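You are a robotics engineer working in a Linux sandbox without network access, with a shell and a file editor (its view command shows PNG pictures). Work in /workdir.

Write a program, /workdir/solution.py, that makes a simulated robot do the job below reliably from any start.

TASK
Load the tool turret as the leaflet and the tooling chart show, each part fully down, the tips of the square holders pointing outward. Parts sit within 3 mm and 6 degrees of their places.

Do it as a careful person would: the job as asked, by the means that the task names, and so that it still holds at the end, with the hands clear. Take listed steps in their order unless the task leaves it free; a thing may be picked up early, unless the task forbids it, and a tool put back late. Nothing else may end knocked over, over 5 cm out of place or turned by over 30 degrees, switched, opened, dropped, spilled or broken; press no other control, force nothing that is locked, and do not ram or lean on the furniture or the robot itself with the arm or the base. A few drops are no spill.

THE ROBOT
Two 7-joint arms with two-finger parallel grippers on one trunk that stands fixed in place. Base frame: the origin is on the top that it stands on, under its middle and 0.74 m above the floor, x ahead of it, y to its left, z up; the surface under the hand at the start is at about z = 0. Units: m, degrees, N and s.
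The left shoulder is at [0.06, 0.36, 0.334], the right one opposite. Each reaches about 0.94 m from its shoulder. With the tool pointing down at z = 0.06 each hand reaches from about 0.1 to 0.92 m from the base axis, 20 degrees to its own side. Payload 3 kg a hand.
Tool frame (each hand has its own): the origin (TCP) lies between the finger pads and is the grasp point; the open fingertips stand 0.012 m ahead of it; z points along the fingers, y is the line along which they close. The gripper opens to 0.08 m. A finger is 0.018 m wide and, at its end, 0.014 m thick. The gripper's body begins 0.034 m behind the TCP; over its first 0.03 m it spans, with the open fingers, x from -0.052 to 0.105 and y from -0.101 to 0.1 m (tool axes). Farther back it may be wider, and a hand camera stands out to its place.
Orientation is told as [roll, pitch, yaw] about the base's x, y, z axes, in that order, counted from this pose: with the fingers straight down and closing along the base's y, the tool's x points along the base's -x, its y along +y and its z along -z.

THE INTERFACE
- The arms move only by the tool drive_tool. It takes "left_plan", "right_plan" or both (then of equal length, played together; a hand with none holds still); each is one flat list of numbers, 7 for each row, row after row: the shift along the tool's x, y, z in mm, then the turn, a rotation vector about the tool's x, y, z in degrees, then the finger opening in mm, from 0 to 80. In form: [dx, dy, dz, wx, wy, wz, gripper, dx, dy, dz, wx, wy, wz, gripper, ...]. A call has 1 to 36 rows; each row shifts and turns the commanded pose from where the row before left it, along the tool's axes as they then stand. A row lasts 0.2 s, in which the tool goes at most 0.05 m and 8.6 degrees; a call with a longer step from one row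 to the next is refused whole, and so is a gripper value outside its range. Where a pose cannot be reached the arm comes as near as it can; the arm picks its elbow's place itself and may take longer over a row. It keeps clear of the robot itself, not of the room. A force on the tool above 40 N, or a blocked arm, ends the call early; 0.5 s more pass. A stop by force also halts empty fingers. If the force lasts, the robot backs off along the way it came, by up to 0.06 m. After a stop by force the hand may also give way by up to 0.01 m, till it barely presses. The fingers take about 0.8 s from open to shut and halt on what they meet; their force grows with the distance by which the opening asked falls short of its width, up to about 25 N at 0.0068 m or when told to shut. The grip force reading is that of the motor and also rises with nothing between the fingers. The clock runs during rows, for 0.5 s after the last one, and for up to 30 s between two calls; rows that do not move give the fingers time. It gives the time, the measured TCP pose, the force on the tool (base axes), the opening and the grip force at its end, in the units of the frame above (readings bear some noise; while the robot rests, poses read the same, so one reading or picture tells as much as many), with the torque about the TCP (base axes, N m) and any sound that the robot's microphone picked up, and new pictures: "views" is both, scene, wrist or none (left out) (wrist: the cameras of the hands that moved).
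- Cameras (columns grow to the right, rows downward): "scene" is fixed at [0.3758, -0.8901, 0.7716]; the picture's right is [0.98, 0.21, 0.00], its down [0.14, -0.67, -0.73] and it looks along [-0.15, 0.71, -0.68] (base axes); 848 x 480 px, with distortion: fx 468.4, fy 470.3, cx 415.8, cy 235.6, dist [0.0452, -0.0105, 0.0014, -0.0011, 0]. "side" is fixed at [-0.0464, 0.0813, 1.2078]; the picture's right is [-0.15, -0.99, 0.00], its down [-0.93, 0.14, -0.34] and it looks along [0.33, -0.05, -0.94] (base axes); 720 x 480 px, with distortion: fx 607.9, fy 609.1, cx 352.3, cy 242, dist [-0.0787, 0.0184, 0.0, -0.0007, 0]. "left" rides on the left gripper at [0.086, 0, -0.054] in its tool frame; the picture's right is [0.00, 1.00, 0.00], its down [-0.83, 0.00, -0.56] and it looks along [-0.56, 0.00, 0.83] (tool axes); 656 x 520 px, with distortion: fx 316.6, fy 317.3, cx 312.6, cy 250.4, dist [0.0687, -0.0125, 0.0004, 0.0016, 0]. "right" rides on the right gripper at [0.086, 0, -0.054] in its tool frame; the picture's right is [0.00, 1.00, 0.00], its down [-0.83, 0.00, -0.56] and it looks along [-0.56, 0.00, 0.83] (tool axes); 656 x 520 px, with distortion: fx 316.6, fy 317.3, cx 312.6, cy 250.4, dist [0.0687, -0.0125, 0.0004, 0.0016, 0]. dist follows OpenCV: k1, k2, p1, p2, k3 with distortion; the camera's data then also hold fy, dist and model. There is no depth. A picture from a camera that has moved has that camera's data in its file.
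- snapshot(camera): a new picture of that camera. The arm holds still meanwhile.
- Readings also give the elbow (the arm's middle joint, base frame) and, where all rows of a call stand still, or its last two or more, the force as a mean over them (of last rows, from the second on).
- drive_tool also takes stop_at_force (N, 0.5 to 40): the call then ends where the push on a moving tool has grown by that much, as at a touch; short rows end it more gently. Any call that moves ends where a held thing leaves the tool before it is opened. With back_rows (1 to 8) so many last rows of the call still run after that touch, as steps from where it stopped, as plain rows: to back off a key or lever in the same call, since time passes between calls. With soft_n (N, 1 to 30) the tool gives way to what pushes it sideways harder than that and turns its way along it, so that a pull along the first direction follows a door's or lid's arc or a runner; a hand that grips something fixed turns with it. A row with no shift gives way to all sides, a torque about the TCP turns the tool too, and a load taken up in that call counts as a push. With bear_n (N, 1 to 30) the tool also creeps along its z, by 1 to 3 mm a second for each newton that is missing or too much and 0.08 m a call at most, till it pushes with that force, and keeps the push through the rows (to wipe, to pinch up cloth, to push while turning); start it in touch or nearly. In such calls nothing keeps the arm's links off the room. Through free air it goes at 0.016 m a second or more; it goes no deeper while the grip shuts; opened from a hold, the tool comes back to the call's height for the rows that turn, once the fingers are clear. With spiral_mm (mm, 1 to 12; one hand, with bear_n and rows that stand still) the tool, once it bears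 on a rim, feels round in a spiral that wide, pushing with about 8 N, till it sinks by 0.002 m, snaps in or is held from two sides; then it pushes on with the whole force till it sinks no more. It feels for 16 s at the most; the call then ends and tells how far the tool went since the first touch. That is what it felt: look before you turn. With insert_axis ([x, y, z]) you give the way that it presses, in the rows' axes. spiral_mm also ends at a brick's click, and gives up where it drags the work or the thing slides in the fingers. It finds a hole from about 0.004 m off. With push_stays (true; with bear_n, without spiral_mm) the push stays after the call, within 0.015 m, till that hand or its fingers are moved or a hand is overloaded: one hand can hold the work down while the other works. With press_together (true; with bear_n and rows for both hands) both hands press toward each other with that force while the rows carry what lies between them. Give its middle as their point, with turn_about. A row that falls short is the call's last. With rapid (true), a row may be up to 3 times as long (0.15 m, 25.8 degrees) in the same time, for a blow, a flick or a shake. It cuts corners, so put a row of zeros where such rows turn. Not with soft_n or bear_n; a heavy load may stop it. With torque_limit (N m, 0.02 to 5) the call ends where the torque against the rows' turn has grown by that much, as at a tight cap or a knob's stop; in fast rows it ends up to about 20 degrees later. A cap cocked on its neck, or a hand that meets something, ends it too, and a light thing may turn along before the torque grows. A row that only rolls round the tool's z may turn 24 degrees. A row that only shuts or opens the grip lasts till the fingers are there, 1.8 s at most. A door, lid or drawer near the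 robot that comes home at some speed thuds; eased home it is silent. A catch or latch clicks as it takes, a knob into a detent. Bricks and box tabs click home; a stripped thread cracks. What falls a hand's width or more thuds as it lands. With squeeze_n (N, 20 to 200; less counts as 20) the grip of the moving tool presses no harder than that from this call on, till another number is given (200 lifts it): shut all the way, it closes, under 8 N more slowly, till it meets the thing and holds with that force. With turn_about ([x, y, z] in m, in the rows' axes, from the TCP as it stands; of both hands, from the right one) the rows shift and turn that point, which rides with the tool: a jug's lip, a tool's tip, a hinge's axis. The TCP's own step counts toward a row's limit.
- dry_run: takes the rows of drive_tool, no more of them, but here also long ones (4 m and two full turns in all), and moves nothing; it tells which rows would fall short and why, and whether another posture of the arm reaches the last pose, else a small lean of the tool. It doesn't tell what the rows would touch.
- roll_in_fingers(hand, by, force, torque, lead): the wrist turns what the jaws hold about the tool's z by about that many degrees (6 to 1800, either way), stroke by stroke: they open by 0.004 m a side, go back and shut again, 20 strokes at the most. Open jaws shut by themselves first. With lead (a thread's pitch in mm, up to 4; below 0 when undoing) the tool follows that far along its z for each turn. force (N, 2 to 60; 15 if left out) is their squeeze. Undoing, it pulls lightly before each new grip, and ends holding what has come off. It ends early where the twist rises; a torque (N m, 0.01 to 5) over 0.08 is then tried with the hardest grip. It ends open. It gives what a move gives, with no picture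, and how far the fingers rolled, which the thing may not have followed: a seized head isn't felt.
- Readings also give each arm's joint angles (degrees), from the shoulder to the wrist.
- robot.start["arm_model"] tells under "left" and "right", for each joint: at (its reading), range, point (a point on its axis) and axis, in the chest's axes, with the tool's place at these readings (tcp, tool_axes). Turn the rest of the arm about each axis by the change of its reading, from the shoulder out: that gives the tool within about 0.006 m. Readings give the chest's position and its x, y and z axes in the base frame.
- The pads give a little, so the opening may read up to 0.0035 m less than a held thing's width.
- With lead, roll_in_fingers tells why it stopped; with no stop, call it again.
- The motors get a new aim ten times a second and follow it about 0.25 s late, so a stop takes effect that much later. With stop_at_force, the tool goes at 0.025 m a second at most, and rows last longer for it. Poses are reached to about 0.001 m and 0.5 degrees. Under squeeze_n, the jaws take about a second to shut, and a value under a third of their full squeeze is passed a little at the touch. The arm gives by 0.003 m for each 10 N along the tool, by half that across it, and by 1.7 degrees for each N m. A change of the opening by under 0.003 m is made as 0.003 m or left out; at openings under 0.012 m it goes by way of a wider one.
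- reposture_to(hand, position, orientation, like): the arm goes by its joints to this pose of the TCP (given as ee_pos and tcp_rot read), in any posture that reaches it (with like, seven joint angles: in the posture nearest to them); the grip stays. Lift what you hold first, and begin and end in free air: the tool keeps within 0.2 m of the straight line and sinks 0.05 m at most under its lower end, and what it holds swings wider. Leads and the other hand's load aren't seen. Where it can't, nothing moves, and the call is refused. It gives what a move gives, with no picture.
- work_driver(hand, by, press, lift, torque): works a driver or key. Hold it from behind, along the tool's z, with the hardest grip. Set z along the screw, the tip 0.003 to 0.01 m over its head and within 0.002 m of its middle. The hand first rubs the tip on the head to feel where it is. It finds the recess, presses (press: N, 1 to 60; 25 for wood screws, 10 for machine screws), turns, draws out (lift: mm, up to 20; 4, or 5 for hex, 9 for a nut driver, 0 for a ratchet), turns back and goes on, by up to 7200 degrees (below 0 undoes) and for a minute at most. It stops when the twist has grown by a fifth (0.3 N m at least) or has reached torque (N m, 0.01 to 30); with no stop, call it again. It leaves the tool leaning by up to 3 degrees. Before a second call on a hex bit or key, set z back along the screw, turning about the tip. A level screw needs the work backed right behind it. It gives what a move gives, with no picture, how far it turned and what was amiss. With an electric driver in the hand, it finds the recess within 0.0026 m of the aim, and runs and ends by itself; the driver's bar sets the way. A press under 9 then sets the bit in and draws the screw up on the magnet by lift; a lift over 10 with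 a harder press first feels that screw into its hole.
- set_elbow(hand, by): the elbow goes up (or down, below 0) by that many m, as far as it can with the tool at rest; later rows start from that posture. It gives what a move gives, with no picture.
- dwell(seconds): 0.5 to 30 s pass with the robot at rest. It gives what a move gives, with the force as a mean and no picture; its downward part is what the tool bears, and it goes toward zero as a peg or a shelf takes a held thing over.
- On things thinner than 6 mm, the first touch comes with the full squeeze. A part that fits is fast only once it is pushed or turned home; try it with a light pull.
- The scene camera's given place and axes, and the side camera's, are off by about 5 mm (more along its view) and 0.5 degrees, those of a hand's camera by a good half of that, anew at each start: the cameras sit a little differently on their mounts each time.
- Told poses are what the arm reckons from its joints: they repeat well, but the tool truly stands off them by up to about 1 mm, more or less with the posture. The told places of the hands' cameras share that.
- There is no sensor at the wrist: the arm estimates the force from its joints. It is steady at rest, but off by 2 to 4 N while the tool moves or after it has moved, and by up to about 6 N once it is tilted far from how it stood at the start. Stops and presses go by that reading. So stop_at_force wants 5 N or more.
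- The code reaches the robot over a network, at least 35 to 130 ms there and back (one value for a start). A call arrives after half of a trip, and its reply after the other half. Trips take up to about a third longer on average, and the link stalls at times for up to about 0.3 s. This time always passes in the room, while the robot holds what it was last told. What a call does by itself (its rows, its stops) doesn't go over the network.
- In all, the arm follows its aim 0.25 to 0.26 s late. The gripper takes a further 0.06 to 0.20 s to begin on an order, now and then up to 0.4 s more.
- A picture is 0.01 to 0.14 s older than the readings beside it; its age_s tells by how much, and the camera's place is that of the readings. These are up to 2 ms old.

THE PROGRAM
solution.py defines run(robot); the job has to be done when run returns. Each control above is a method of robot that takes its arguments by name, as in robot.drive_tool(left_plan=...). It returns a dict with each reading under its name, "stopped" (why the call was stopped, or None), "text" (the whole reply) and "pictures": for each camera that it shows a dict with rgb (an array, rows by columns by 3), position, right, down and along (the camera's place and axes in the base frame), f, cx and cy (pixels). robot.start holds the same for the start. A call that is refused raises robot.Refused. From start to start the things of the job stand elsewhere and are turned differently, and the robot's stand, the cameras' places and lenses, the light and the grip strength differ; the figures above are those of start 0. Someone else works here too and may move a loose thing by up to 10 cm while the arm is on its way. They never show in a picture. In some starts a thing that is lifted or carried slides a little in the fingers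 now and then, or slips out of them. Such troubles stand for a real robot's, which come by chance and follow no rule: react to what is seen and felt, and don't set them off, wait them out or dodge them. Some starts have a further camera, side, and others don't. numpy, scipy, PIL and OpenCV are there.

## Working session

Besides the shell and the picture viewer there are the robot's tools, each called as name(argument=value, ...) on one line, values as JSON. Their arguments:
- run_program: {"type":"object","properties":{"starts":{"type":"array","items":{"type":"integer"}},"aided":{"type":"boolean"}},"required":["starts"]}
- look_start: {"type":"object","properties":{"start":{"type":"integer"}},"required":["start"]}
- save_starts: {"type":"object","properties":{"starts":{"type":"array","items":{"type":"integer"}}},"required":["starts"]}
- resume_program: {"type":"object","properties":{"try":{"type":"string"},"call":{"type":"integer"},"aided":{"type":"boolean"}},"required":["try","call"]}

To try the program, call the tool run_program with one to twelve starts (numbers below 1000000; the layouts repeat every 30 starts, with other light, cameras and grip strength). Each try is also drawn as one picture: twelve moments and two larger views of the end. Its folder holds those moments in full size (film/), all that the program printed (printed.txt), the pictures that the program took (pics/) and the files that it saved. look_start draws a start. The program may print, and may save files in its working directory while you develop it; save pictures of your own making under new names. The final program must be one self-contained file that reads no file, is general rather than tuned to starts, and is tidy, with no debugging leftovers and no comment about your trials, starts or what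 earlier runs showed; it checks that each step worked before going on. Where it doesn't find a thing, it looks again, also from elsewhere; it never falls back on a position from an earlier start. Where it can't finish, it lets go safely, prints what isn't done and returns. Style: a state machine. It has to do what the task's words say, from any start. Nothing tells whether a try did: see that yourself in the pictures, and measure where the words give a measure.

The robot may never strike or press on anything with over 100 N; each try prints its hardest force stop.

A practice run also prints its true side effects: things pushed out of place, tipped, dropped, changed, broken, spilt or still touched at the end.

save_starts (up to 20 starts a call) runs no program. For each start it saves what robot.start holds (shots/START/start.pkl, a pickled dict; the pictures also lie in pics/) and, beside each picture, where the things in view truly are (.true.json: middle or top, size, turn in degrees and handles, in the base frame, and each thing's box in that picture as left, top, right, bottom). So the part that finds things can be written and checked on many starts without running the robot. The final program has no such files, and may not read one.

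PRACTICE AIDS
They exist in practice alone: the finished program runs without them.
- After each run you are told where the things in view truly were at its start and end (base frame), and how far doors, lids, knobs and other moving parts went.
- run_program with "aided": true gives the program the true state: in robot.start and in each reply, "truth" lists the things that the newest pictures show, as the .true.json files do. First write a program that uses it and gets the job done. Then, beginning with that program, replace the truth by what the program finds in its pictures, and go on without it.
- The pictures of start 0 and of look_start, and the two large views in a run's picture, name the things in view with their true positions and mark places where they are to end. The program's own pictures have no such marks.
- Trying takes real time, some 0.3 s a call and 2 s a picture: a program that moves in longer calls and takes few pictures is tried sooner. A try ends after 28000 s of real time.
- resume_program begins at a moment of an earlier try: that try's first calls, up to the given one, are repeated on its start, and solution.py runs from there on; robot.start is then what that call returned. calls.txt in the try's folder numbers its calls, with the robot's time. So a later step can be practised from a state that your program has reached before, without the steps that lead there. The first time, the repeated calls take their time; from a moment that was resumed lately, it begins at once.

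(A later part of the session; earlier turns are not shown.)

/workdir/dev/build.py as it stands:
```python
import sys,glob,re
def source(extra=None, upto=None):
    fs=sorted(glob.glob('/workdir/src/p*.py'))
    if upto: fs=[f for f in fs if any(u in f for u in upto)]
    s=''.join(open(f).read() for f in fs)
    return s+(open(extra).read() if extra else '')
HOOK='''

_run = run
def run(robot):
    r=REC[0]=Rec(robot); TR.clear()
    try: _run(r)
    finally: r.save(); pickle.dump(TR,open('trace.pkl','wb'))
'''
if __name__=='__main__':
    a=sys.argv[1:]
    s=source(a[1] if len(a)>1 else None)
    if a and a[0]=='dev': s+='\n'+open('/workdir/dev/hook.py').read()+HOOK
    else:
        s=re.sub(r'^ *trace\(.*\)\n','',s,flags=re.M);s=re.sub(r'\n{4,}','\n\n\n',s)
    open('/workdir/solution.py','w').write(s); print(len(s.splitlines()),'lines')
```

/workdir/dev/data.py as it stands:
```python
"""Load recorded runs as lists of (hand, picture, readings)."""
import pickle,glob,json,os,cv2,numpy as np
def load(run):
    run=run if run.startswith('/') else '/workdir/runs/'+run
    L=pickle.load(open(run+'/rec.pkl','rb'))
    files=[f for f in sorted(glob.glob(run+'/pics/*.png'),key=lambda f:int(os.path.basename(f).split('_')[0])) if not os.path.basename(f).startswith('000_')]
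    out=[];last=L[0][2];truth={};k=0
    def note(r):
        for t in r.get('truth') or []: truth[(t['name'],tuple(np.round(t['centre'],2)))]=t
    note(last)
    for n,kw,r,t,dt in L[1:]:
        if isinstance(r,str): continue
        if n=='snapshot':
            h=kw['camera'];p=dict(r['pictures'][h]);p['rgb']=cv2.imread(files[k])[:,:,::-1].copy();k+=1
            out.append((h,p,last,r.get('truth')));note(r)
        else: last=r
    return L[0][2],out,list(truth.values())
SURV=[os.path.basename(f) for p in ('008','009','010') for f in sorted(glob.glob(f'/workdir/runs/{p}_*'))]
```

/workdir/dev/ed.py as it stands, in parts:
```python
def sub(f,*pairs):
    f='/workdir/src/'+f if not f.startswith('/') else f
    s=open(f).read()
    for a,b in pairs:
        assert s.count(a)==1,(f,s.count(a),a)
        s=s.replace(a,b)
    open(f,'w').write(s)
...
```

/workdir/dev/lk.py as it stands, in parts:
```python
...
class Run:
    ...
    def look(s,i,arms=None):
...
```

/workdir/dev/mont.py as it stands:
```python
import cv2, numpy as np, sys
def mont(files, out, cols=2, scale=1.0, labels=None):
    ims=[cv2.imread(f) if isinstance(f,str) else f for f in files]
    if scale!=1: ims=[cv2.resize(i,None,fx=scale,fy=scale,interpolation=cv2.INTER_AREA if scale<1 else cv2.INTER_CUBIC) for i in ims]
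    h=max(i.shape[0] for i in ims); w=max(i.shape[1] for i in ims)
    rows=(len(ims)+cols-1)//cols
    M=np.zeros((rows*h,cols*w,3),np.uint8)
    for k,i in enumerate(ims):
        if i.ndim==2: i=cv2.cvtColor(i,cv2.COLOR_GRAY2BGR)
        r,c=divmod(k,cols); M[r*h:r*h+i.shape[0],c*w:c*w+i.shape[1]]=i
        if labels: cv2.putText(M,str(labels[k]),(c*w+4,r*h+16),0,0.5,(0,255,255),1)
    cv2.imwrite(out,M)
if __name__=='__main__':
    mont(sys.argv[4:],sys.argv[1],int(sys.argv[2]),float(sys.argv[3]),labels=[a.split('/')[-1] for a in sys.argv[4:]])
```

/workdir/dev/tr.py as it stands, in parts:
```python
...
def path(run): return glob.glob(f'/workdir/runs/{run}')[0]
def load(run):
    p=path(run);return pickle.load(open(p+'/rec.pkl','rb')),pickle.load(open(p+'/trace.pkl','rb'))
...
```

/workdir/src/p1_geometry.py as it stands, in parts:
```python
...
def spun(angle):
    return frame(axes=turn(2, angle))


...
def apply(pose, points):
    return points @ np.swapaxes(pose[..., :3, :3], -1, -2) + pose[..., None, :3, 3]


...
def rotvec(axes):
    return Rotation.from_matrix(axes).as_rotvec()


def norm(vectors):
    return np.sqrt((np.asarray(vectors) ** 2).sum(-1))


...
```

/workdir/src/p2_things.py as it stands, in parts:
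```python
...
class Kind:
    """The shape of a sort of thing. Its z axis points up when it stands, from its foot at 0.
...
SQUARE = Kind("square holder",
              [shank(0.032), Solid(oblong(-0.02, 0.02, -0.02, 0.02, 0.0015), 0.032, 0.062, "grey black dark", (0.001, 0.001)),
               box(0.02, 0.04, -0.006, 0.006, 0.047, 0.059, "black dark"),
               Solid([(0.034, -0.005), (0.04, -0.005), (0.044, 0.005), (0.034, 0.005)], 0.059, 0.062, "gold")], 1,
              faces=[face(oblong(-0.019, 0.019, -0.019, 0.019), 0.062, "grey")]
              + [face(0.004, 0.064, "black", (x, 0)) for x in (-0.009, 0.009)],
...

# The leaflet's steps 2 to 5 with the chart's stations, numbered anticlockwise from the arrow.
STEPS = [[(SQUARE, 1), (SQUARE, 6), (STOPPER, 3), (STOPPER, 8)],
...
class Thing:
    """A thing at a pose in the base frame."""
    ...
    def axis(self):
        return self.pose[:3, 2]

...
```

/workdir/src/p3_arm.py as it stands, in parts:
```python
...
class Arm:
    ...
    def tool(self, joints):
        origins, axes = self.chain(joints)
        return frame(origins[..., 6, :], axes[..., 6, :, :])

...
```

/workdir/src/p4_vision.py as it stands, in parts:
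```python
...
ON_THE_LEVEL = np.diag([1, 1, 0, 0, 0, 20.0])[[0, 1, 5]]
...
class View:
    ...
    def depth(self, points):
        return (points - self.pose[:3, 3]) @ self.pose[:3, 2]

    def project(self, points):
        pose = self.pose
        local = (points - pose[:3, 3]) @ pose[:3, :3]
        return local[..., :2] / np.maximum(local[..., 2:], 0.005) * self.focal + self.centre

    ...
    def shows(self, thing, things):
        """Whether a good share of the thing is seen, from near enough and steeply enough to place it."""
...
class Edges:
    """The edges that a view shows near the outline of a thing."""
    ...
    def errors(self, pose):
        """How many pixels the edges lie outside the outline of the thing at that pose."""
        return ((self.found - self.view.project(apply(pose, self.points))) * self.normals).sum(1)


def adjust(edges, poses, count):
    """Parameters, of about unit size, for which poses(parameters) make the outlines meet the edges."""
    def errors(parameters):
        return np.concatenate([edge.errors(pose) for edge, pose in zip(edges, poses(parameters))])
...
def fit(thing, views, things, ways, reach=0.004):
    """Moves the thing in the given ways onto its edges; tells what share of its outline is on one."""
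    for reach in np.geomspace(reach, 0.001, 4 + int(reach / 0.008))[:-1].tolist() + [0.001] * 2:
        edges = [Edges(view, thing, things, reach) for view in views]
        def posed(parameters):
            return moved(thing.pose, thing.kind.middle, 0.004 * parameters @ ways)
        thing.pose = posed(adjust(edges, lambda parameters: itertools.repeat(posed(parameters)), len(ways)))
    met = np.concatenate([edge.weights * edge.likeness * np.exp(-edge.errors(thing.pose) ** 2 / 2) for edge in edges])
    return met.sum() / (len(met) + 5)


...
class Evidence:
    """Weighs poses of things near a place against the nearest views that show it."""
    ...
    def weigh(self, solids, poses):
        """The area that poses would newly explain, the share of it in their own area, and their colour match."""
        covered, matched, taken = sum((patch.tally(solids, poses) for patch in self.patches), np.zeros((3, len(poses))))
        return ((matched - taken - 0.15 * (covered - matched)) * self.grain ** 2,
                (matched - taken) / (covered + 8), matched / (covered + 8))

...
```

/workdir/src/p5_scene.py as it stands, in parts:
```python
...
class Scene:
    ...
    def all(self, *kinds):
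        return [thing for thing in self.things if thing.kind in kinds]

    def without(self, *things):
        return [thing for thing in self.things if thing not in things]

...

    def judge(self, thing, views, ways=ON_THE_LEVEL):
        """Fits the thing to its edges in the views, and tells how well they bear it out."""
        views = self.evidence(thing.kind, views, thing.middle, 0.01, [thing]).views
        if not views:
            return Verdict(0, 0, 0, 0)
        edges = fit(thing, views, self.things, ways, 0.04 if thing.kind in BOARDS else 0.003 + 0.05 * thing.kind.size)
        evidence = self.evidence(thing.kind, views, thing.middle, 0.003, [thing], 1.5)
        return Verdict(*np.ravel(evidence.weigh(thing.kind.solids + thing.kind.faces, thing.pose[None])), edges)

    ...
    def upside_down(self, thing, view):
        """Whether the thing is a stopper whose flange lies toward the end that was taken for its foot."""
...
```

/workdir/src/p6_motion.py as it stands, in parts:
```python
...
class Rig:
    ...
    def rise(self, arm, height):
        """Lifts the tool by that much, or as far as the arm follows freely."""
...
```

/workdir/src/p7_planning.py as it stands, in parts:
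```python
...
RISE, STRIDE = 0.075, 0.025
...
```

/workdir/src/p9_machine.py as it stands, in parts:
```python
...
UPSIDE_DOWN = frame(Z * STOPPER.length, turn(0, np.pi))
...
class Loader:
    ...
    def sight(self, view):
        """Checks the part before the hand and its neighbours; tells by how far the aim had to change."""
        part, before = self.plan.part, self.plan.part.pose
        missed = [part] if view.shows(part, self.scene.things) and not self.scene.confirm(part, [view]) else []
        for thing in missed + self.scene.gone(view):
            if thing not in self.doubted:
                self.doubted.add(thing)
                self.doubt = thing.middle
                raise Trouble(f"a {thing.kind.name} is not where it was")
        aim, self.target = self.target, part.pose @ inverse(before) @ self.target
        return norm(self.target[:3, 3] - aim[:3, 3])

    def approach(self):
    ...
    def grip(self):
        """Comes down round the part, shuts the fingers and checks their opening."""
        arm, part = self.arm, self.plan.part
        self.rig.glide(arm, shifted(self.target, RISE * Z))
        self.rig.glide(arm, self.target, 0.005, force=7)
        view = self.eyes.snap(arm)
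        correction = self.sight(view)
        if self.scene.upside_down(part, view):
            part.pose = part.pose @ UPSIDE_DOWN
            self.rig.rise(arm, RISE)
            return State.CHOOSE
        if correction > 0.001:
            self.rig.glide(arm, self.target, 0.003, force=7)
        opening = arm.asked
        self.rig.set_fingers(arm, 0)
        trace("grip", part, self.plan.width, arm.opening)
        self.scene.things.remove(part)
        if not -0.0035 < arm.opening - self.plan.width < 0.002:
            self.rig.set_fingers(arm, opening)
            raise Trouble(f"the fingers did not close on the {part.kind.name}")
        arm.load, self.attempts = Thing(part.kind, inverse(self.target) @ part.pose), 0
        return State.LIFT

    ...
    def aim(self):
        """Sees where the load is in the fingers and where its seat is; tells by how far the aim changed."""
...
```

```bash
cd /workdir; export OMP_NUM_THREADS=1 OPENBLAS_NUM_THREADS=1; python dev/build.py final; python dev/tr.py 018_start100 0 260 -q -l | grep -v "^[0-9]* \(socket\|lead\) \(round\|red\|sleeve\|stock\|twist\|reamer\|boring\|holder\|tool\|turret\|leaf\)" | cut -c1-200 | tail -n 60; cat dev/hook.py; cat dev/v1.py | head -50
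```

```text
1981 lines
74 socket square holder [ 256. -401.   38.] 0 [0. 0. 0.]
74 socket square holder [ 256. -325.   38.] 0 [0. 0. 0.]
74 socket square holder [ 245. -527.   36.] 0 [0. 0. 0.]
74 socket square holder [ 355. -519.   36.] 0 [0. 0. 0.]
74 socket square holder [226. 292.  73.] 0 [0. 0. 0.]
74 socket square holder [ 451. -583.   73.] 0 [0. 0. 0.]
74 lead square holder [375.  59.  32.] 0 [0.82 0.92 0.65]
74 lead square holder [ 323. -250.   20.] 90 [0.15 0.91 0.02]
74 lead square holder [ 317. -271.   32.] 90 [0.15 0.91 0.12]
74 lead square holder [ 330. -244.   20.] 90 [0.37 0.87 0.16]
74 lead square holder [ 315. -249.   32.] 180 [0.08 0.79 0.14]
74 settle square holder [375.  59.  32.] 0 [0.82 0.92 0.65] [0.82 0.92 0.66]
74 == PLAN square holder [ 157. -239.   33.] tilt 0 left lean 15 cost 1.9 job 1 q [ 63  23  16 128 -13  15   1]
91 lower short -0.2 [-0.9  1.3  2. ] 
94 == PLAN square holder [375.  59.  32.] tilt 0 left lean 0 cost 1.4 job 6 q [ 39   3   3 151   0  25 -42]
100 confirm square holder [0.1  0.6  0.46] moved [0.  0.1 0. ] err[ 0.   0.1 -0.5] tilt 0.0/0
107 --DROPPED cpu 61 real 268
109 --REVIEW cpu 61 real 270
118 socket square holder [ 326. -193.   57.] 0 [-0.29  0.68  0.09]
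118 socket square holder [ 411. -166.   56.] 0 [-0.4   0.59  0.05]
118 socket square holder [437. -99.  57.] 0 [-0.32  0.65  0.03]
118 socket square holder [405. -29.  57.] 0 [-0.16  0.75  0.1 ]
118 socket square holder [336.  -3.  56.] 0 [-0.39  0.57  0.06]
118 socket square holder [ 332. -401.   38.] 0 [0. 0. 0.]
118 socket square holder [ 256. -401.   38.] 0 [0. 0. 0.]
118 socket square holder [ 332. -325.   38.] 0 [0. 0. 0.]
118 socket square holder [ 256. -325.   38.] 0 [0. 0. 0.]
118 socket square holder [345. 214.  38.] 0 [0. 0. 0.]
118 socket square holder [ 245. -527.   36.] 0 [0. 0. 0.]
118 socket square holder [ 355. -519.   36.] 0 [0. 0. 0.]
118 socket square holder [226. 292.  73.] 0 [0. 0. 0.]
118 socket square holder [ 451. -583.   73.] 0 [0. 0. 0.]
118 lead square holder [450.  -8.  20.] 90 [0.53 0.85 0.33]
118 lead square holder [437.   8.  32.] 90 [0.52 0.76 0.16]
118 lead square holder [434.  15.  20.] 90 [0.65 0.76 0.48]
118 lead square holder [443.  24.  32.] 180 [0.6  0.76 0.25]
118 settle square holder [434.  15.  19.] 90 [0.65 0.76 0.48] [0.64 0.76 0.5 ]
118 == PLAN red stopper [332. 384.  22.] tilt 0 left lean 15 cost 3.5 job 3 q [  2 -12  -6 169 -11  37 -11]
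139 lower short -0.9 [ 1.7 -3.   1.7] 
142 == PLAN red stopper [ 319. -595.   22.] tilt 0 right lean 15 cost 2.5 job 8 q [-39   0  -2 155  -6  40 -10]
159 --DROPPED cpu 80 real 376
161 --REVIEW cpu 80 real 378
167 confirm sleeve [0.55 0.55 0.56] moved [ 0.6 -0.9 -0. ] err[-1.   0.1  0. ] tilt 0.0/0
167 settle red stopper [283. -46.  70.] 53 [0.82 0.87 0.47] [0.94 0.95 0.83]
167 == PLAN red stopper [283. -46.  70.] tilt 53 right lean 14 cost 3.5 job 8 q [ 32  -7  18 154  22  42 -78]
173 flange 0.86 err[ 0.2 -0.2  0.2] tilt 53.3/53
176 flange 1.22 err[ 0.6 -1.1 -0.1] tilt 53.5/53
183 lower short 0.0 [1.6 0.8 5.6] 
186 == PLAN square holder [434.  14.  20.] tilt 90 left lean 15 cost 3.6 job None q [ 11  21  26 132   9  34  64]
196 --REVIEW cpu 97 real 448
203 == PLAN square holder [434.  15.  20.] tilt 90 left lean 0 cost 3.9 job None q [ 23  16  18 134  -9  31  -6]
220 lower short -0.1 [-1.2  1.6 -1.1] the force on the to
223 == PLAN square holder [525. 408.  20.] tilt 90 left lean 30 cost 9.2 job 6 q [ -4  25  -2 115  -2  70  -5]
242 lower short 12.3 [-1.6 -0.4 -2.5] he force on the too
244 lower short 0.3 [ 0.2 -0.1  3.7] 
247 confirm square holder [-0.01  0.75  0.33] moved [-0.5 -0.1  0. ] err[-1.5 17.2 -0.5] tilt 0.0/0
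247 == PLAN round holder [ 406. -233.   34.] tilt 0 left lean 0 cost 1.4 job 2 q [  50   38   12   94  -10   48 -150]
257 --DROPPED cpu 111 real 531
259 --REVIEW cpu 111 real 532
calls 1019 cpu 196 real 2000
"""Recorder proxy for development runs."""
import pickle, time, numpy as np
class Rec:
    def __init__(s,robot):
        s._r=robot; s.start=robot.start; s.Refused=robot.Refused; s.log=[('start',{},s._slim(robot.start),0,0)]; s.n=0; s.t0=time.time()
    def _slim(s,r):
        r=dict(r)
        if 'pictures' in r: r['pictures']={c:{k:v for k,v in p.items() if k!='rgb'} for c,p in r['pictures'].items()}
        return r
    def __getattr__(s,name):
        f=getattr(s._r,name)
        def call(**kw):
            t=time.time()
            try: r=f(**kw)
            except s.Refused as e:
                s.log.append((name,kw,str(e),t-s.t0,time.time()-t)); raise
            s.log.append((name,kw,s._slim(r),t-s.t0,time.time()-t)); return r
        return call
    def save(s): pickle.dump(s.log,open('rec.pkl','wb'))

TR=[];REC=[None]
def slim(x):
    n=type(x).__name__
    if n=='Thing': return (x.kind.name,x.pose.copy())
    if n=='Verdict': return np.array(x,float)
    if n=='Scene': return dict(things=[slim(t) for t in x.things],bench=None if x.bench is None else x.bench.kind.vertices)
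    if n=='View': return dict(arm=x.arm.name,mount=x.arm.mount.copy(),white=x.arm.white,load=slim(x.arm.load))
    if n=='Plan': return dict(cost=x.cost,arm=x.arm.name,part=slim(x.part),width=x.width,tool=x.pick.tool,hover=x.pick.hover,goal=x.goal,job=x.job and x.job[1])
    if isinstance(x,np.ndarray): return x.copy()
    return x
def trace(*a):
    TR.append((len(REC[0].log)-1,time.process_time(),*map(slim,a)))
import sys,time;sys.path.insert(0,'/workdir/dev')
from build import source
from data import *
from mont import mont
VERB=False
LOG=[]
def trace(*a):
    a=[(x.kind.name,x.middle,round(float(x.axis[2]),2)) if isinstance(x,Thing) else np.array(x)*(1e4,1,1,1) if isinstance(x,Verdict) else x for x in a];LOG.append(a)
    if VERB: print(*a)
exec(compile(source(),'sol','exec'))
np.set_printoptions(precision=3,suppress=True,linewidth=190)
NM={'round tool holder':ROUND,'square tool holder':SQUARE,'blanking stopper':STOPPER,'reducing sleeve':SLEEVE,'stock stop':STOP,'holder stand':HOLDER_STAND,'twist drill':DRILL,'reamer':REAMER,'boring bar':BORING_BAR,'leaflet':LEAFLET,'tooling chart':CHART,'tool stand':TOOL_STAND}
def views_of(run):
    st,V,T=load(run);arms=[Arm(h,st) for h in('left','right')];out=[]
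    for h,p,rd,_ in V:
        for a in arms: a.read(rd)
        i=int(h=='right');out.append(View(arms[i],arms[1-i],p))
    return arms,out,T
def draw(view,things,z=1):
    im=cv2.resize(view.rgb[:,:,::-1],None,fx=z,fy=z,interpolation=cv2.INTER_CUBIC);im=np.ascontiguousarray(im);im[cv2.resize(view.open*1,None,fx=z,fy=z,interpolation=0)==0]//=2
    for t in things:
        p,n,c=view.outline(t,things)
        for u,v in ((view.project(apply(t.pose,p))+0.5)*z).astype(int): im[v,u]=(0,255,0) if t.kind in PARTS else (255,0,255)
    return im
def compare(sc,T,show=False):
    bad=[];E=[]
    for t in T:
        k=NM.get(t['name'])
        if not k: continue
        c=np.array(t['centre']);L=sc.all(k)
        if not L: bad.append(('missing',k.name,c));continue
        def mid(th): return th.middle if k in BOARDS else apply(th.pose,((k.vertices.min(0)+k.vertices.max(0))/2)[None])[0]
        th=min(L,key=lambda th:norm(mid(th)-c));e=(mid(th)-c)*1000;tilt=np.degrees(np.arccos(np.clip(th.axis[2],-1,1)))
        yaw=np.degrees(np.arctan2(th.pose[1,0],th.pose[0,0]));dy=0
        if k is SQUARE and t['tilt']<3: dy=(yaw-t['yaw']+180)%360-180
        if k in FURNITURE: m={HOLDER_STAND:90,TOOL_STAND:180}.get(k,360);dy=(yaw-t['yaw']-90+m/2)%m-m/2
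        if k in PARTS: E.append(norm(e))
        if show or norm(e)>(2.5 if k not in(LEAFLET,CHART) else 6) or abs(tilt-t['tilt'])>4 or abs(dy)>3: bad.append((k.name,c,'err',np.round(e,1),'tilt',round(tilt),t['tilt'],'dyaw',round(dy,1)))
    print('median err %.1f'%np.median(E),{k.name:n for k,n in sc.missing().items()})
    for b in bad: print('    ',*b)
def survey(run):
    t0=time.time();arms,V,T=views_of(run);sc=Scene(arms);sc.balance(V);t1=time.time();sc.find_bench(V)
    sc.search_furniture(V);sc.calibrate(V);sc.prop_boards(V);t2=time.time();sc.search_parts(V);t3=time.time()
    print(run,'t %.1f %.1f %.1f'%(t1-t0,t2-t1,t3-t2),'turret',*[(t.pose[:2,3],round(float(np.degrees(np.arctan2(t.pose[1,0],t.pose[0,0]))),1)) for t in sc.all(TURRET)],end=' ')
    return sc,V,T
if __name__=='__main__':
    VERB=len(sys.argv)==2
    for run in sys.argv[1:] or SURV:
        sc,V,T=survey(run);compare(sc,T)
        pickle.dump(([(t.kind.name,t.pose) for t in sc.things],sc.bench.kind.vertices,T,list(LOG)),open(f'/workdir/dev/scenes/{int(run.split("start")[1])%30}.pkl','wb'))
```

```bash
cd /workdir; export OMP_NUM_THREADS=1 OPENBLAS_NUM_THREADS=1; cat > dev/sp.py <<'EOF'
"""Scores of the four spins of each square in the looks of a run."""
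import sys;sys.path.insert(0,'/workdir/dev')
from lk import *
TIP=Kind('tip',SQUARE.solids[2:]);BLOCK=Kind('block',SQUARE.solids[:2])
def scores(sc,thing,views):
    others=sc.without(thing)+[Thing(BLOCK,thing.pose)];E=[];N=[]
    poses=thing.pose@spun(np.arange(4)*np.pi/2)
    for pose in poses:
        tip=Thing(TIP,pose)
        edges=[Edges(v,tip,others,0.0015) for v in views]
        met=np.concatenate([e.weights*e.likeness*np.exp(-e.errors(pose)**2/(2*e.slack**2*4)) for e in edges])
        E.append(met.sum());N.append(len(met))
    ev=Evidence(views,apply(thing.pose,np.array([[0,0,.053]]))[0],0.05,0.0012,others+[sc.bench],5)
    g,s,m=ev.weigh(TIP.solids,poses)
    return np.array(E),np.array(N),g*1e6,m
out=[]
for run in sys.argv[1:]:
    r=Run(run)
    for i in sorted(r.snaps):
        if r.snaps[i][3]['white'] is None or r.snaps[i][4]['bench'] is None: continue
        scn=r.snaps[i][4]
        v,sc,arm=r.look(i)
        th=[t for t in sc.all(SQUARE) if 0.03<v.depth(t.middle)<0.4 and v.shows(t,sc.things)]
        if arm.load:
            l=Thing(arm.load.kind,v.tool@arm.load.pose);sc.things.append(l)
            if arm.load.kind is SQUARE: th.append(l)
        for t in th:
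            vd=sc.judge(t,[v],ON_THE_LEVEL*0.5)
            if not vd.plausible: continue
            E,N,g,m=scores(sc,t,[v])
            out.append((run,i,t.middle,t.axis[2],v.depth(t.middle),arm.load is not None and t is th[-1],E,N,g,m,tuple(vd)))
pickle.dump(out,open('/tmp/sp_%s.pkl'%sys.argv[1],'wb'))
EOF
(time python dev/sp.py 018_start100 018_start102) 2>&1 | tail -4 & (time python dev/sp.py 018_start101 018_start104 016_start4) 2>&1 | tail -4; wait
python - <<'EOF'
import pickle,glob,numpy as np
np.set_printoptions(precision=0,suppress=True,linewidth=200)
O=sum((pickle.load(open(f,'rb')) for f in glob.glob('/tmp/sp_*.pkl')),[])
print(len(O))
for run,i,mid,az,d,held,E,N,g,m,vd in O:
    s=E-0.3*N
    if run=='018_start100' and i>300: continue
    if s.argmax() or g.argmax(): print(run[-3:],i,mid*1000,'%.1f d%.2f'%(az,d),'H' if held else ' ',s,N,g,m*100)
EOF
```

```text
real	0m57.740s
user	0m56.179s
sys	0m0.919s

real	1m6.954s
user	1m5.527s
sys	0m1.164s
604
101 256 [170.  41.  96.] 0.0 d0.12 H [ -1. -28.  -5.   0.] [ 24 101  19   0] [  12. -368. -131.    0.] [50. 42.  0.  0.]
101 263 [ 401. -140.  131.] 1.0 d0.12 H [ -0. -19.  -6.   0.] [18 97 20  0] [  34. -246.  -93.    0.] [91. 48.  0.  0.]
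101 364 [ 254. -200.   56.] 1.0 d0.28   [  3. -12.  -9.   0.] [16 39 37  0] [ -19. -356. -363.    0.] [34.  0. 10.  0.]
101 496 [ 401. -138.   56.] 1.0 d0.21   [ -0. -16.  -9.   0.] [ 1 53 43  0] [   1. -601. -139.    0.] [11.  1. 51.  0.]
101 570 [ 254. -200.   56.] 1.0 d0.13   [  0.   0. -11. -18.] [  0   0 115  74] [  -0.    0.  -76. -430.] [10.  0. 47.  0.]
101 685 [ 401. -139.   56.] 1.0 d0.18 H [ 12. -22. -14. -14.] [47 73 65 49] [ 198.  264.  -89. -186.] [83. 68. 38. 15.]
101 688 [ 401. -139.   56.] 1.0 d0.15 H [ 13. -27. -19. -16.] [58 89 84 56] [ 164.  318.  -85. -166.] [79. 63. 41.  4.]
101 693 [ 401. -139.   56.] 1.0 d0.18   [ 12. -22. -14. -15.] [47 72 63 49] [ 191.  199.  -75. -189.] [80. 66. 38. 18.]
101 726 [ 253. -200.   56.] 1.0 d0.16   [ -1.  -1. -10. -27.] [ 4  2 56 94] [ -18.   -3. -194. -250.] [ 9.  0. 47. 45.]
104 86 [ 135. -153.   32.] 1.0 d0.11   [  4.  -0. -24.  -1.] [ 21   3 148   4] [ -22.  -13. -181.  -12.] [22.  0. 63.  0.]
104 197 [ 146. -127.   32.] 1.0 d0.11   [  5.  -2. -31.  -2.] [ 23   7 147   5] [ -20.  -38. -212.  -18.] [26.  0. 60.  0.]
104 219 [458. 303.  20.] 0.0 d0.10   [ -0. -35. -20.   0.] [  5 122  67   0] [   2. -651. -315.    0.] [62.  0.  0.  0.]
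104 437 [284. 549.  20.] 0.0 d0.18   [ -1.  -0. -12.  -5.] [ 7  3 60 17] [ -10.    0. -231. -265.] [ 0.  0. 27.  0.]
104 534 [204.   1.  56.] 1.0 d0.39   [ 1.  0. -5. -9.] [10  0 24 30] [ -21.    0. -318. -320.] [29.  0. 35. 37.]
104 748 [206.   1.  56.] 1.0 d0.20 H [  1. -12. -15. -11.] [11 41 64 42] [ -12. -308. -173.   15.] [38.  0. 64. 82.]
104 751 [352.  62.  56.] 1.0 d0.05 H [  0. -19.  -7.   0.] [ 0 74 63  0] [ -2. -78. -45.   0.] [91. 17.  5.  0.]
104 760 [206.   2.  56.] 1.0 d0.20   [  1. -12. -14. -11.] [11 42 64 42] [ -21. -314. -150.   12.] [30.  0. 69. 81.]
104 892 [350.  62.  56.] 1.0 d0.18 H [-0. -0. -9.  0.] [ 6  1 40  0] [  -0.    0. -221.    0.] [17. 43. 31.  0.]
rt4 75 [140. -76.  32.] 1.0 d0.12   [ 4. -1. -4. -1.] [17  3 54  5] [-13. -12. -46.   5.] [25.  0. 47. 58.]
rt4 112 [254.   0.  56.] 1.0 d0.13   [  0. -18. -15.   0.] [  0  69 116   0] [   0. -376.   12.    0.] [ 0.  0. 49.  0.]
rt4 147 [202. 494.  20.] 0.0 d0.37   [ 2. -6. -7.  0.] [19 26 23  0] [ -11. -110. -314.    0.] [46. 17.  0.  0.]
rt4 198 [254.   0.  56.] 1.0 d0.37   [ 0.  0. -5. -8.] [10  0 26 29] [ -14.    0. -348. -252.] [63.  0.  4. 26.]
rt4 269 [202. 489.  31.] -0.5 d0.19   [ -0. -12. -11.   0.] [37 49 36  0] [ 117. -208. -361.    0.] [71. 44.  0.  0.]
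100 86 [ 255. -100.  131.] 1.0 d0.11 H [  6.  -6. -43.   1.] [ 15  20 144  16] [ -12.  -22. -171.    3.] [28.  7. 66. 64.]
100 89 [ 255. -100.   99.] 1.0 d0.11 H [  9.  -5. -43.  -3.] [ 17  21 143  15] [  -9.  -29. -171.    6.] [34.  7. 66. 68.]
100 165 [443.  22.  20.] 0.0 d0.30   [ 0.  0. -1. 13.] [ 0  0 10 41] [  0.   0.   5. 102.] [ 0.  0. 38. 82.]
100 167 [443.  21.  20.] 0.0 d0.19   [-3. -4. -3. 17.] [12 15 10 76] [ -23.    0. -106.   47.] [72.  0.  0. 88.]
100 178 [443.  22.  20.] 0.0 d0.22 H [-2.  0.  0.  9.] [ 8  0  0 18] [ 0.  0.  0. -0.] [80.  0.  0. 92.]
100 186 [443.  22.  20.] 0.0 d0.22   [-2.  0.  0. 10.] [ 8  0  0 18] [ 0.  0.  0. -0.] [79.  0.  0. 92.]
100 193 [444.  22.  20.] 0.0 d0.17   [-2.  0. -9. 30.] [20  0 29 66] [  39.    0. -166.   35.] [60.  0.  0. 90.]
100 199 [444.  23.  20.] 0.0 d0.28   [-1.  0. -7. 14.] [14  0 29 37] [ -19.    0. -320.   87.] [72.  0. 26. 91.]
100 201 [443.  22.  20.] 0.0 d0.28   [-6.  0. -7. 15.] [25  0 22 35] [-217.    0. -317.  143.] [46.  0.  0. 86.]
100 203 [443.  22.  20.] 0.0 d0.28   [ 0.  0. -5. 14.] [ 3  0 16 35] [   1.    0. -138.   -3.] [91.  0.  1. 79.]
100 206 [443.  22.  20.] 0.0 d0.18   [ -4.   0. -12.  21.] [34  0 41 57] [  69.    0. -373.  166.] [40.  0.  0. 87.]
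100 209 [443.  22.  20.] 0.0 d0.12   [-3.  0. -4. 39.] [16  0 14 92] [ 76.   0. -53. 201.] [86.  0.  0. 87.]
100 212 [441.  22.  95.] -0.0 d0.12 H [-4.  0. -3. 36.] [14  0 13 92] [-26.   0. -26.  76.] [ 8.  0.  6. 90.]
100 215 [525. 421.  94.] 0.0 d0.12 H [-4.  0. -4. 38.] [14  0 13 90] [-46.   0. -25.  79.] [ 0.  0.  7. 91.]
100 218 [525. 420.  95.] 0.0 d0.11 H [-4.  0. -4. 40.] [15  0 14 93] [-66.   0. -47.  82.] [ 0.  0.  3. 91.]
100 223 [524. 420.  20.] 0.0 d0.18   [-12.   0. -12.  22.] [40  0 39 57] [-383.    0. -384.  147.] [ 0.  0.  0. 87.]
100 226 [525. 420.  20.] 0.0 d0.19   [-11.   0. -11.  20.] [37  0 38 50] [-343.    0. -348.   78.] [ 0.  0.  0. 89.]
100 229 [525. 420.  20.] 0.0 d0.12   [-6.  0. -5. 25.] [ 19   0  17 106] [-142.    0. -146.  223.] [ 0.  0.  0. 91.]
100 232 [525. 419.  94.] 0.0 d0.12 H [-6.  0. -4. 16.] [ 21   0  14 104] [-70.   0. -68. 211.] [ 0.  0.  0. 91.]
100 236 [400. -39. 131.] 1.0 d0.12 H [-2.  0. -4.  1.] [10  0 15 45] [-20.   0. -44.  22.] [ 0.  0.  0. 83.]
100 239 [403. -40.  98.] 1.0 d0.12 H [-3.  0. -4.  3.] [16  0 15 36] [-30.   0. -48.  -2.] [ 3.  0.  0. 67.]
100 247 [402. -39.  56.] 1.0 d0.12   [-16.  -1. -13.  33.] [ 63  10  68 115] [-336.  -17. -322.   89.] [ 0.  0.  2. 90.]
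100 250 [402. -39.  56.] 1.0 d0.22   [-2. -6. -1.  9.] [ 9 23 16 63] [-141. -142.  -88.  115.] [ 3.  0. 69. 94.]
100 265 [401. -39.  56.] 1.0 d0.18   [ -1.   0. -14.   6.] [ 2  0 66 60] [ -15.    0. -224.   78.] [ 0.  0. 41. 87.]
100 267 [401. -38.  56.] 1.0 d0.26   [ -8. -11. -12.  11.] [27 36 54 40] [-258. -436. -301.  128.] [ 0.  0. 43. 92.]
102 376 [ 400. -141.  131.] 1.0 d0.11 H [  5.  -5. -38.   2.] [ 43  27 151  20] [  -9.  -37. -203.    6.] [58. 38. 60. 70.]
102 843 [ 401. -140.   56.] 1.0 d0.16 H [ 10. -21. -17. -16.] [48 75 83 53] [  46. -179.   57.  -82.] [83. 70. 55. 74.]
102 846 [ 401. -140.   56.] 1.0 d0.13 H [ 22. -29. -24. -17.] [ 55  98 118  63] [  37. -240.   41.  -59.] [87. 64. 57. 74.]
```

```bash
cd /workdir; python - <<'EOF'
import pickle,glob,numpy as np
np.set_printoptions(precision=0,suppress=True,linewidth=200)
O=sum((pickle.load(open(f,'rb')) for f in glob.glob('/tmp/sp_*.pkl')),[])
for k in (0.3,0.25,0.2):
    D=[]
    for run,i,mid,az,d,held,E,N,g,m,vd in O:
        if run=='018_start100' and i>160 and (mid[0]>0.38): continue
        s=E-k*N;D.append((s[1:].max()-s[0],s[0],s[1:].max(),run[-3:],i))
    D.sort(reverse=True);print(k,[tuple(np.round(x[:3],1).tolist())+x[3:] for x in D[:5]])
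    D=[]
    for run,i,mid,az,d,held,E,N,g,m,vd in O:
        if run=='018_start100' and i>160 and (mid[0]>0.38): s=E-k*N;D.append(s[1:].max()-s[0])
    print(np.sort(D))
EOF
```

```text
0.3 [(0.8, -1.2, -0.4, '104', 437), (0.6, -1.2, -0.6, '101', 726), (0.5, -0.5, 0.0, '101', 256), (0.3, -0.3, 0.0, '104', 892), (0.3, -0.3, 0.0, '101', 496)]
[ 0.  0.  2.  3.  6.  6.  6.  8.  9.  9. 12. 12. 12. 13. 13. 13. 14. 15. 15. 16. 18. 18. 19. 20. 20. 20. 20. 21. 22. 22. 22. 22. 22. 22. 22. 22. 22. 23. 23. 23. 24. 24. 25. 25. 25. 25. 26. 26. 26.
 26. 26. 27. 27. 27. 27. 27. 28. 28. 29. 29. 30. 30. 31. 31. 31. 31. 32. 32. 33. 33. 34. 34. 35. 36. 36. 37. 38. 39. 39. 40. 40. 40. 41. 42. 43. 43. 43. 44. 44. 44. 44. 45. 47. 47. 47. 47. 48. 50.]
0.25 [(0.6, -0.8, -0.2, '104', 437), (0.5, -1.0, -0.5, '101', 726), (0.2, -0.2, 0.0, '101', 496), (0.0, -0.0, 0.0, '104', 892), (0.0, 0.0, 0.0, 'rt4', 112)]
[ 0.  0.  2.  5.  5.  6.  6.  7.  8.  9.  9. 12. 12. 13. 14. 15. 15. 16. 16. 16. 18. 18. 20. 20. 21. 21. 21. 22. 22. 23. 23. 23. 23. 23. 23. 23. 24. 24. 24. 25. 25. 25. 25. 25. 26. 26. 26. 26. 26.
 26. 26. 27. 27. 27. 27. 28. 28. 29. 30. 30. 30. 31. 31. 32. 32. 32. 33. 34. 35. 35. 35. 35. 36. 36. 36. 37. 38. 39. 40. 41. 41. 42. 44. 44. 44. 44. 45. 45. 46. 46. 46. 47. 47. 47. 47. 48. 49. 52.]
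0.2 [(0.4, -0.5, -0.1, '104', 437), (0.4, -0.8, -0.4, '101', 726), (0.3, 0.0, 0.3, '101', 570), (0.2, -0.2, 0.0, '101', 496), (0.0, 0.0, 0.0, 'rt4', 112)]
[ 0.  1.  2.  3.  4.  5.  6.  7.  7.  8. 12. 12. 13. 14. 15. 15. 17. 17. 17. 17. 18. 19. 20. 20. 21. 22. 23. 23. 23. 23. 23. 23. 24. 24. 24. 24. 25. 25. 25. 25. 26. 26. 26. 26. 26. 26. 26. 27. 27.
 27. 27. 27. 27. 28. 28. 28. 29. 30. 31. 31. 31. 31. 32. 32. 32. 33. 34. 34. 35. 36. 36. 36. 37. 37. 37. 39. 39. 40. 40. 42. 42. 43. 44. 45. 45. 45. 46. 46. 47. 48. 48. 48. 48. 50. 50. 50. 52. 55.]
```

```bash
cd /workdir; export OMP_NUM_THREADS=1 OPENBLAS_NUM_THREADS=1; cat runs/018_start101/printed.txt | head -50; echo; cat runs/018_start102/printed.txt | head -50; echo; cat runs/018_start104/printed.txt | head -50
```

```text
lift: (test) dropped the square holder
align: (test) dropped the red stopper
lift: (test) dropped the square holder
grip: a red stopper is not where it was
grip: the fingers did not close on the red stopper
approach: a red stopper is not where it was
grip: the fingers did not close on the red stopper
grip: the fingers did not close on the red stopper
carry: (test) dropped the red stopper
lift: (test) dropped the round holder
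carry: (test) dropped the round holder
lift: (test) dropped the sleeve
lift: (test) dropped the sleeve
lift: (test) dropped the stock stop
carry: (test) dropped the boring bar
lift: (test) dropped the reamer
lift: (test) dropped the twist drill
The turret is loaded.

align: (test) dropped the square holder
lift: (test) dropped the red stopper
carry: (test) dropped the red stopper
carry: the left arm was stopped (stopped (left hand): the arm was blocked; the commanded pose is now the measured one)
carry: (test) dropped the square holder
approach: a square holder is not where it was
carry: (test) dropped the round holder
lift: (test) dropped the round holder
lift: (test) dropped the round holder
carry: (test) dropped the round holder
approach: a round holder is not where it was
lower: the round holder stops 44 mm short
lower: the round holder stops 45 mm short
lower: the round holder stops 46 mm short
lower: the round holder stops 46 mm short
lower: the round holder stops 46 mm short
lower: the round holder stops 46 mm short
carry: (test) dropped the sleeve
lift: (test) dropped the stock stop
lift: (test) dropped the boring bar
lift: (test) dropped the reamer
lift: (test) dropped the twist drill
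The turret is loaded.

grip: a square holder is not where it was
carry: (test) dropped the square holder
approach: a square holder is not where it was
lift: (test) dropped the red stopper
grip: a square holder is not where it was
carry: (test) dropped the square holder
(test) GIVE UP [('red stopper', 8)] {}
carry: (test) dropped the round holder
lift: (test) dropped the round holder
carry: (test) dropped the round holder
carry: (test) dropped the sleeve
lift: (test) dropped the sleeve
carry: (test) dropped the stock stop
lift: (test) dropped the boring bar
carry: (test) dropped the twist drill
align: the left hand was stopped on its way
(test) GIVE UP [('twist drill', 2)] {}
Not done: red stopper in station 8, twist drill in station 2
```

```bash
cd /workdir; export OMP_NUM_THREADS=1 OPENBLAS_NUM_THREADS=1; cp -r src /tmp/src_bak2; python - <<'EOF'
import sys;sys.path.insert(0,'dev')
from ed import *
sub('src/p2_things.py',('''# The leaflet's steps 2 to 5''','''# A square holder looks the same from four sides, but for its tip.
BLOCK, TIP = Kind("square holder's block", SQUARE.solids[:2]), Kind("square holder's tip", SQUARE.solids[2:])

# The leaflet's steps 2 to 5'''))
sub('src/p4_vision.py',('''        return ((self.found - self.view.project(apply(pose, self.points))) * self.normals).sum(1)
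''','''        return ((self.found - self.view.project(apply(pose, self.points))) * self.normals).sum(1)

    def met(self, pose):
        """How well, from 0 to 1, each point of that outline lies on an edge."""
        return self.weights * self.likeness * np.exp(-(self.errors(pose) / self.slack) ** 2 / 8)
'''),('''    met = np.concatenate([edge.weights * edge.likeness * np.exp(-edge.errors(thing.pose) ** 2 / 2) for edge in edges])
''','''    met = np.concatenate([edge.met(thing.pose) for edge in edges])
'''))
sub('src/p5_scene.py',('''    def judge(self, thing, views, ways=ON_THE_LEVEL):''','''    def find_tip(self, holder, views):
        """Turns a square holder by quarters if its tip plainly points another way; tells whether it did."""
        others = self.without(holder) + [Thing(BLOCK, holder.pose)]
        poses = holder.pose @ spun(np.arange(4) * np.pi / 2)
        scores = [sum((Edges(view, Thing(TIP, pose), others, 0.0015).met(pose) - 0.3).sum() for view in views) for pose in poses]
        best = np.argmax(np.add(scores, (5, 0, 0, 0)))
        holder.pose = poses[best]
        return best > 0

    def judge(self, thing, views, ways=ON_THE_LEVEL):'''),('''        evidence = self.evidence(thing.kind, views, thing.middle, 0.003, [thing], 1.5)
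        return Verdict''','''        if thing.kind is SQUARE and edges > 0.22 and self.find_tip(thing, views):
            edges = fit(thing, views, self.things, ways, 0.002)
        evidence = self.evidence(thing.kind, views, thing.middle, 0.003, [thing], 1.5)
        return Verdict'''))
sub('src/p9_machine.py',('''        return norm(self.target[:3, 3] - aim[:3, 3])
''','''        return norm(self.target[:3, 3] - aim[:3, 3]) + 0.01 * norm(rotvec(self.target[:3, :3] @ aim[:3, :3].T))
'''),('''        if self.scene.upside_down(part, view):
            part.pose = part.pose @ UPSIDE_DOWN
            self.rig.rise(arm, RISE)
''','''        if self.scene.set_right(part, view) or correction > 0.012:
            self.rig.rise(arm, RISE)
'''))
EOF
cat dev/ed.py; python dev/tr.py 018_start101 170 330 -c | cut -c1-170
```

```text
def sub(f,*pairs):
    f='/workdir/src/'+f if not f.startswith('/') else f
    s=open(f).read()
    for a,b in pairs:
        assert s.count(a)==1,(f,s.count(a),a)
        s=s.replace(a,b)
    open(f,'w').write(s)
def block(f,start,end,new):
    """replace from the text start up to (not including) the text end"""
    f='/workdir/src/'+f if not f.startswith('/') else f
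    s=open(f).read();assert s.count(start)==1,(s.count(start),start)
    a=s.index(start);b=s.index(end,a+len(start)) if end else len(s)
    open(f,'w').write(s[:a]+new+s[b:])
171 lower short -0.2 [ 0.8 -1.2  0.4]  the force on the t
174 confirm red stopper [0.97 0.97 0.74] moved [-0.3 -0.  -0. ] err[-0.3  0.4 -0. ] tilt 0.0/0
174 == PLAN square holder [105.  18.  33.] tilt 0 right lean 15 cost 5.4 job 6 q [ 56  -4  21 156  28  35  47]
177 confirm square holder [0.85 0.9  0.59] moved [-0.3  0.4  0. ] err[-0.7  0.3 -0.5] tilt 0.0/0
181 grip 0.04 0.04
184 --DROPPED cpu 105 real 437
186 --REVIEW cpu 105 real 438
196 confirm round holder [0.68 0.85 0.65] moved [0.7 0.  0. ] err[-0.1  0.6  0. ] tilt 0.0/0
196 confirm square holder [0.12 0.93 0.72] moved [ 1.2 -1.2  0. ] err[ 1.1 -1.  -0.5] tilt 0.0/0
196 confirm holder stand [0.97 0.97 0.89] moved [ 0.7 -0.   0. ] err[0.1 0.1 0. ] tilt 0.0/0
196 == PLAN red stopper [ 326. -371.   22.] tilt 0 left lean 0 cost 4.0 job 8 q [ 42  73  59  56 -58  75 -61]
203 confirm red stopper [0.47 0.67 0.36] moved [3.6 2.4 0. ] err[-1.8  5.   5. ] tilt 0.0/112
203 == PLAN red stopper [ 329. -369.   22.] tilt 0 left lean 0 cost 3.5 job 8 q [ 41  74  60  57 -59  75 -58]
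206 confirm red stopper [0.44 0.65 0.36] moved [-0.1  0.3  0. ] err[-1.9  5.3  5. ] tilt 0.0/112
209 confirm red stopper [0.26 0.52 0.16] moved [0.2 1.2 0. ] err[-1.7  6.5  5. ] tilt 0.0/112
210 --REVIEW cpu 123 real 488
220 confirm reamer [0.39 0.74 0.61] moved [ 0.2 -0.2  0. ] err[-0.9 -0.  -0. ] tilt 0.0/0
220 confirm round holder [0.56 0.85 0.6 ] moved [ 0.2 -0.1  0. ] err[-0.2  0.2  0. ] tilt 0.0/0
220 confirm round holder [0.71 0.86 0.72] moved [-0. -0.  0.] err[-0.8  0.4  0. ] tilt 0.0/0
220 confirm red stopper [0.75 0.82 0.46] moved [-4.  -2.3  0. ] err[-5.9  3.   5. ] tilt 0.0/112
220 confirm red stopper [0.94 0.94 0.83] moved [-0.5  0.4 -0. ] err[-0.5  0.8 -0. ] tilt 0.0/0
220 confirm square holder [0.12 0.95 0.67] moved [-0.1 -0.1  0. ] err[-0.2  0.2 -0.5] tilt 0.0/0
220 confirm holder stand [0.93 0.94 0.92] moved [-0.1 -0.1  0. ] err[-0.3  0.1  0. ] tilt 0.0/0
220 == PLAN red stopper [ 325. -371.   22.] tilt 0 left lean 0 cost 4.6 job 8 q [ 47  67  43  58 -42  69 -75]
235 == PLAN red stopper [ 325. -371.   22.] tilt 0 left lean 15 cost 4.3 job 8 q [  42   57   40   79  -51   46 -139]
239 confirm red stopper [0.49 0.69 0.23] moved [-0.1 -0.7  0. ] err[-6.   2.3  5. ] tilt 0.0/112
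242 confirm red stopper [0.35 0.62 0.22] moved [-0.3 -0.6  0. ] err[-6.2  2.4  5. ] tilt 0.0/112
242 flange -0.31 err[-5.9  3.   5. ] tilt 0.0/112
243 == PLAN square holder [164.  49.  20.] tilt 90 right lean 30 cost 9.7 job 6 q [ 38  19  30 130   4  61  24]
250 confirm square holder [0.93 0.95 0.67] moved [-0.4  0.3  0. ] err[-0.4 -0.4 -0. ] tilt 90.0/90
253 confirm square holder [0.88 0.94 0.66] moved [-0.3 -0.   0. ] err[-0.5 -0.5 -0. ] tilt 90.0/90
254 grip 0.04 0.0398
256 measure [0.88 0.93 0.67] d [-1.3 -0.5 -0.2] rot 0.0 err[-0.7 -0.1  0.4] tilt 89.6/90
263 measure [0.25 0.94 0.54] d [-0.4 -0.6 -0.8] rot 0.0 err[ 1.4 -1.2  1.1] tilt 0.1/5
266 measure [0.24 0.92 0.46] d [-0.2 -0.1  0.6] rot 0.0 err[ 2.1 -2.8  0.4] tilt 0.2/5
269 lower short 32.4 [-2.2  1.6 -3.9] the force on the to
271 lower short -1.4 [-2.2  2.3 -0.6] 
274 confirm square holder [0.08 0.93 0.53] moved [ 0.  -0.3  0. ] err[-0.8  0.4 -0.5] tilt 0.0/0
274 == PLAN red stopper [ 325. -371.   22.] tilt 180 left lean 15 cost 4.4 job None q [  47   54   32   80  -43   42 -142]
283 confirm red stopper [0.42 0.66 0.27] moved [-1.4 -0.9 -0. ] err[-7.3  2.1  5. ] tilt 180.0/112
286 confirm red stopper [0.33 0.61 0.21] moved [-0.1  0.1  0. ] err[-6.3  3.2  5. ] tilt 180.0/111
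286 flange 0.01 err[-6.3  3.1  5. ] tilt 180.0/111
287 grip 0.02 0.0
289 --REVIEW cpu 154 real 616
298 confirm reamer [0.37 0.73 0.55] moved [ 0.1 -0.3  0. ] err[-0.8 -0.3 -0. ] tilt 0.0/0
298 confirm round holder [0.71 0.92 0.67] moved [-1.3 -1.5  0. ] err[-1.7 -0.9  0. ] tilt 0.0/0
298 confirm round holder [0.66 0.86 0.72] moved [-0.1 -0.2  0. ] err[-0.9  0.2  0. ] tilt 0.0/0
298 confirm red stopper [0.94 0.94 0.78] moved [-0.3  0.2  0. ] err[-0.3  0.6 -0. ] tilt 0.0/0
298 confirm square holder [0.03 0.92 0.68] moved [-0.5 -0.2 -0. ] err[-0.6  0.1 -0.5] tilt 0.0/0
298 confirm square holder [0.3  0.95 0.64] moved [-0.1 -0.1  0. ] err[-1.1  0.7 -0.5] tilt 0.0/0
298 confirm holder stand [0.95 0.95 0.85] moved [-0.  -0.1  0. ] err[-0.3  0.   0. ] tilt 0.0/0
298 == PLAN round holder [ 372. -369.   34.] tilt 0 right lean 15 cost 2.0 job None q [ -12   -9    9  162   10   42 -169]
301 confirm round holder [0.84 0.94 0.62] moved [ 0.7  0.3 -0. ] err[-0.2  0.5  0. ] tilt 0.0/0
304 confirm round holder [0.79 0.96 0.59] moved [-1.   0.4  0. ] err[-1.2  0.9  0. ] tilt 0.0/0
306 grip 0.039 0.0387
308 measure [0.59 0.9  0.5 ] d [-0.1  0.1  0.2] rot 0.0 err[-1.5  1.1 -0.3] tilt 0.2/0
311 measure [0.43 0.97 0.63] d [-0.5 -0.2 -0.8] rot 0.0 err[ 0.5  0.8 -0.3] tilt 0.1/0
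314 measure [0.57 0.95 0.55] d [-0.1  0.3  0.4] rot 0.0 err[ 0.2  1.3 -0.6] tilt 0.4/0
316 lower short 0.1 [-1.1 -0.7  3.1] 
319 confirm round holder [0.61 0.87 0.57] moved [-1.2 -1.6  0. ] err[-0.2 -0.6 -0. ] tilt 0.0/0
319 == PLAN red stopper [ 334. -382.   15.] tilt 33 right lean 25 cost 4.7 job 8 q [  -4   -4    0  160   -2   49 -111]
322 confirm red stopper [0.74 0.81 0.17] moved [2.4 1.3 0. ] err[ 0.7 -0.2 -1.6] tilt 32.7/112
323 --REVIEW cpu 164 real 663
330 confirm reamer [0.43 0.76 0.58] moved [0.  0.1 0. ] err[-0.8 -0.2 -0. ] tilt 0.0/0
330 confirm round holder [0.6  0.84 0.61] moved [-0.2  0.3  0. ] err[-0.4  0.5  0. ] tilt 0.0/0
330 confirm red stopper [0.91 0.92 0.84] moved [-0.6  0.4 -0. ] err[-0.7  0.7 -0. ] tilt 0.0/0
330 confirm red stopper [0.82 0.86 0.41] moved [-0.9 -2.1  0. ] err[-0.7  0.2 -1.6] tilt 32.7/112
330 confirm square holder [0.13 0.96 0.67] moved [-0.5  0.   0. ] err[-0.6  0.3 -0.5] tilt 0.0/0
330 confirm square holder [0.37 0.96 0.68] moved [0.  0.2 0. ] err[-0.9  1.  -0.5] tilt 0.0/0
330 confirm holder stand [0.94 0.95 0.92] moved [-0.1  0.1  0. ] err[-0.4  0.1  0. ] tilt 0.0/0
330 == PLAN red stopper [ 334. -382.   15.] tilt 33 right lean 25 cost 5.1 job 8 q [   7   -4   -9  160   -8   48 -115]
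calls 890 cpu 307 real 1547Traceback (most recent call last):
  File "<stdin>", line 3, in <module>
  File "/workdir/dev/ed.py", line 3, in sub
    s=open(f).read()
      ~~~~^^^
FileNotFoundError: [Errno 2] No such file or directory: '/workdir/src/src/p2_things.py'
```

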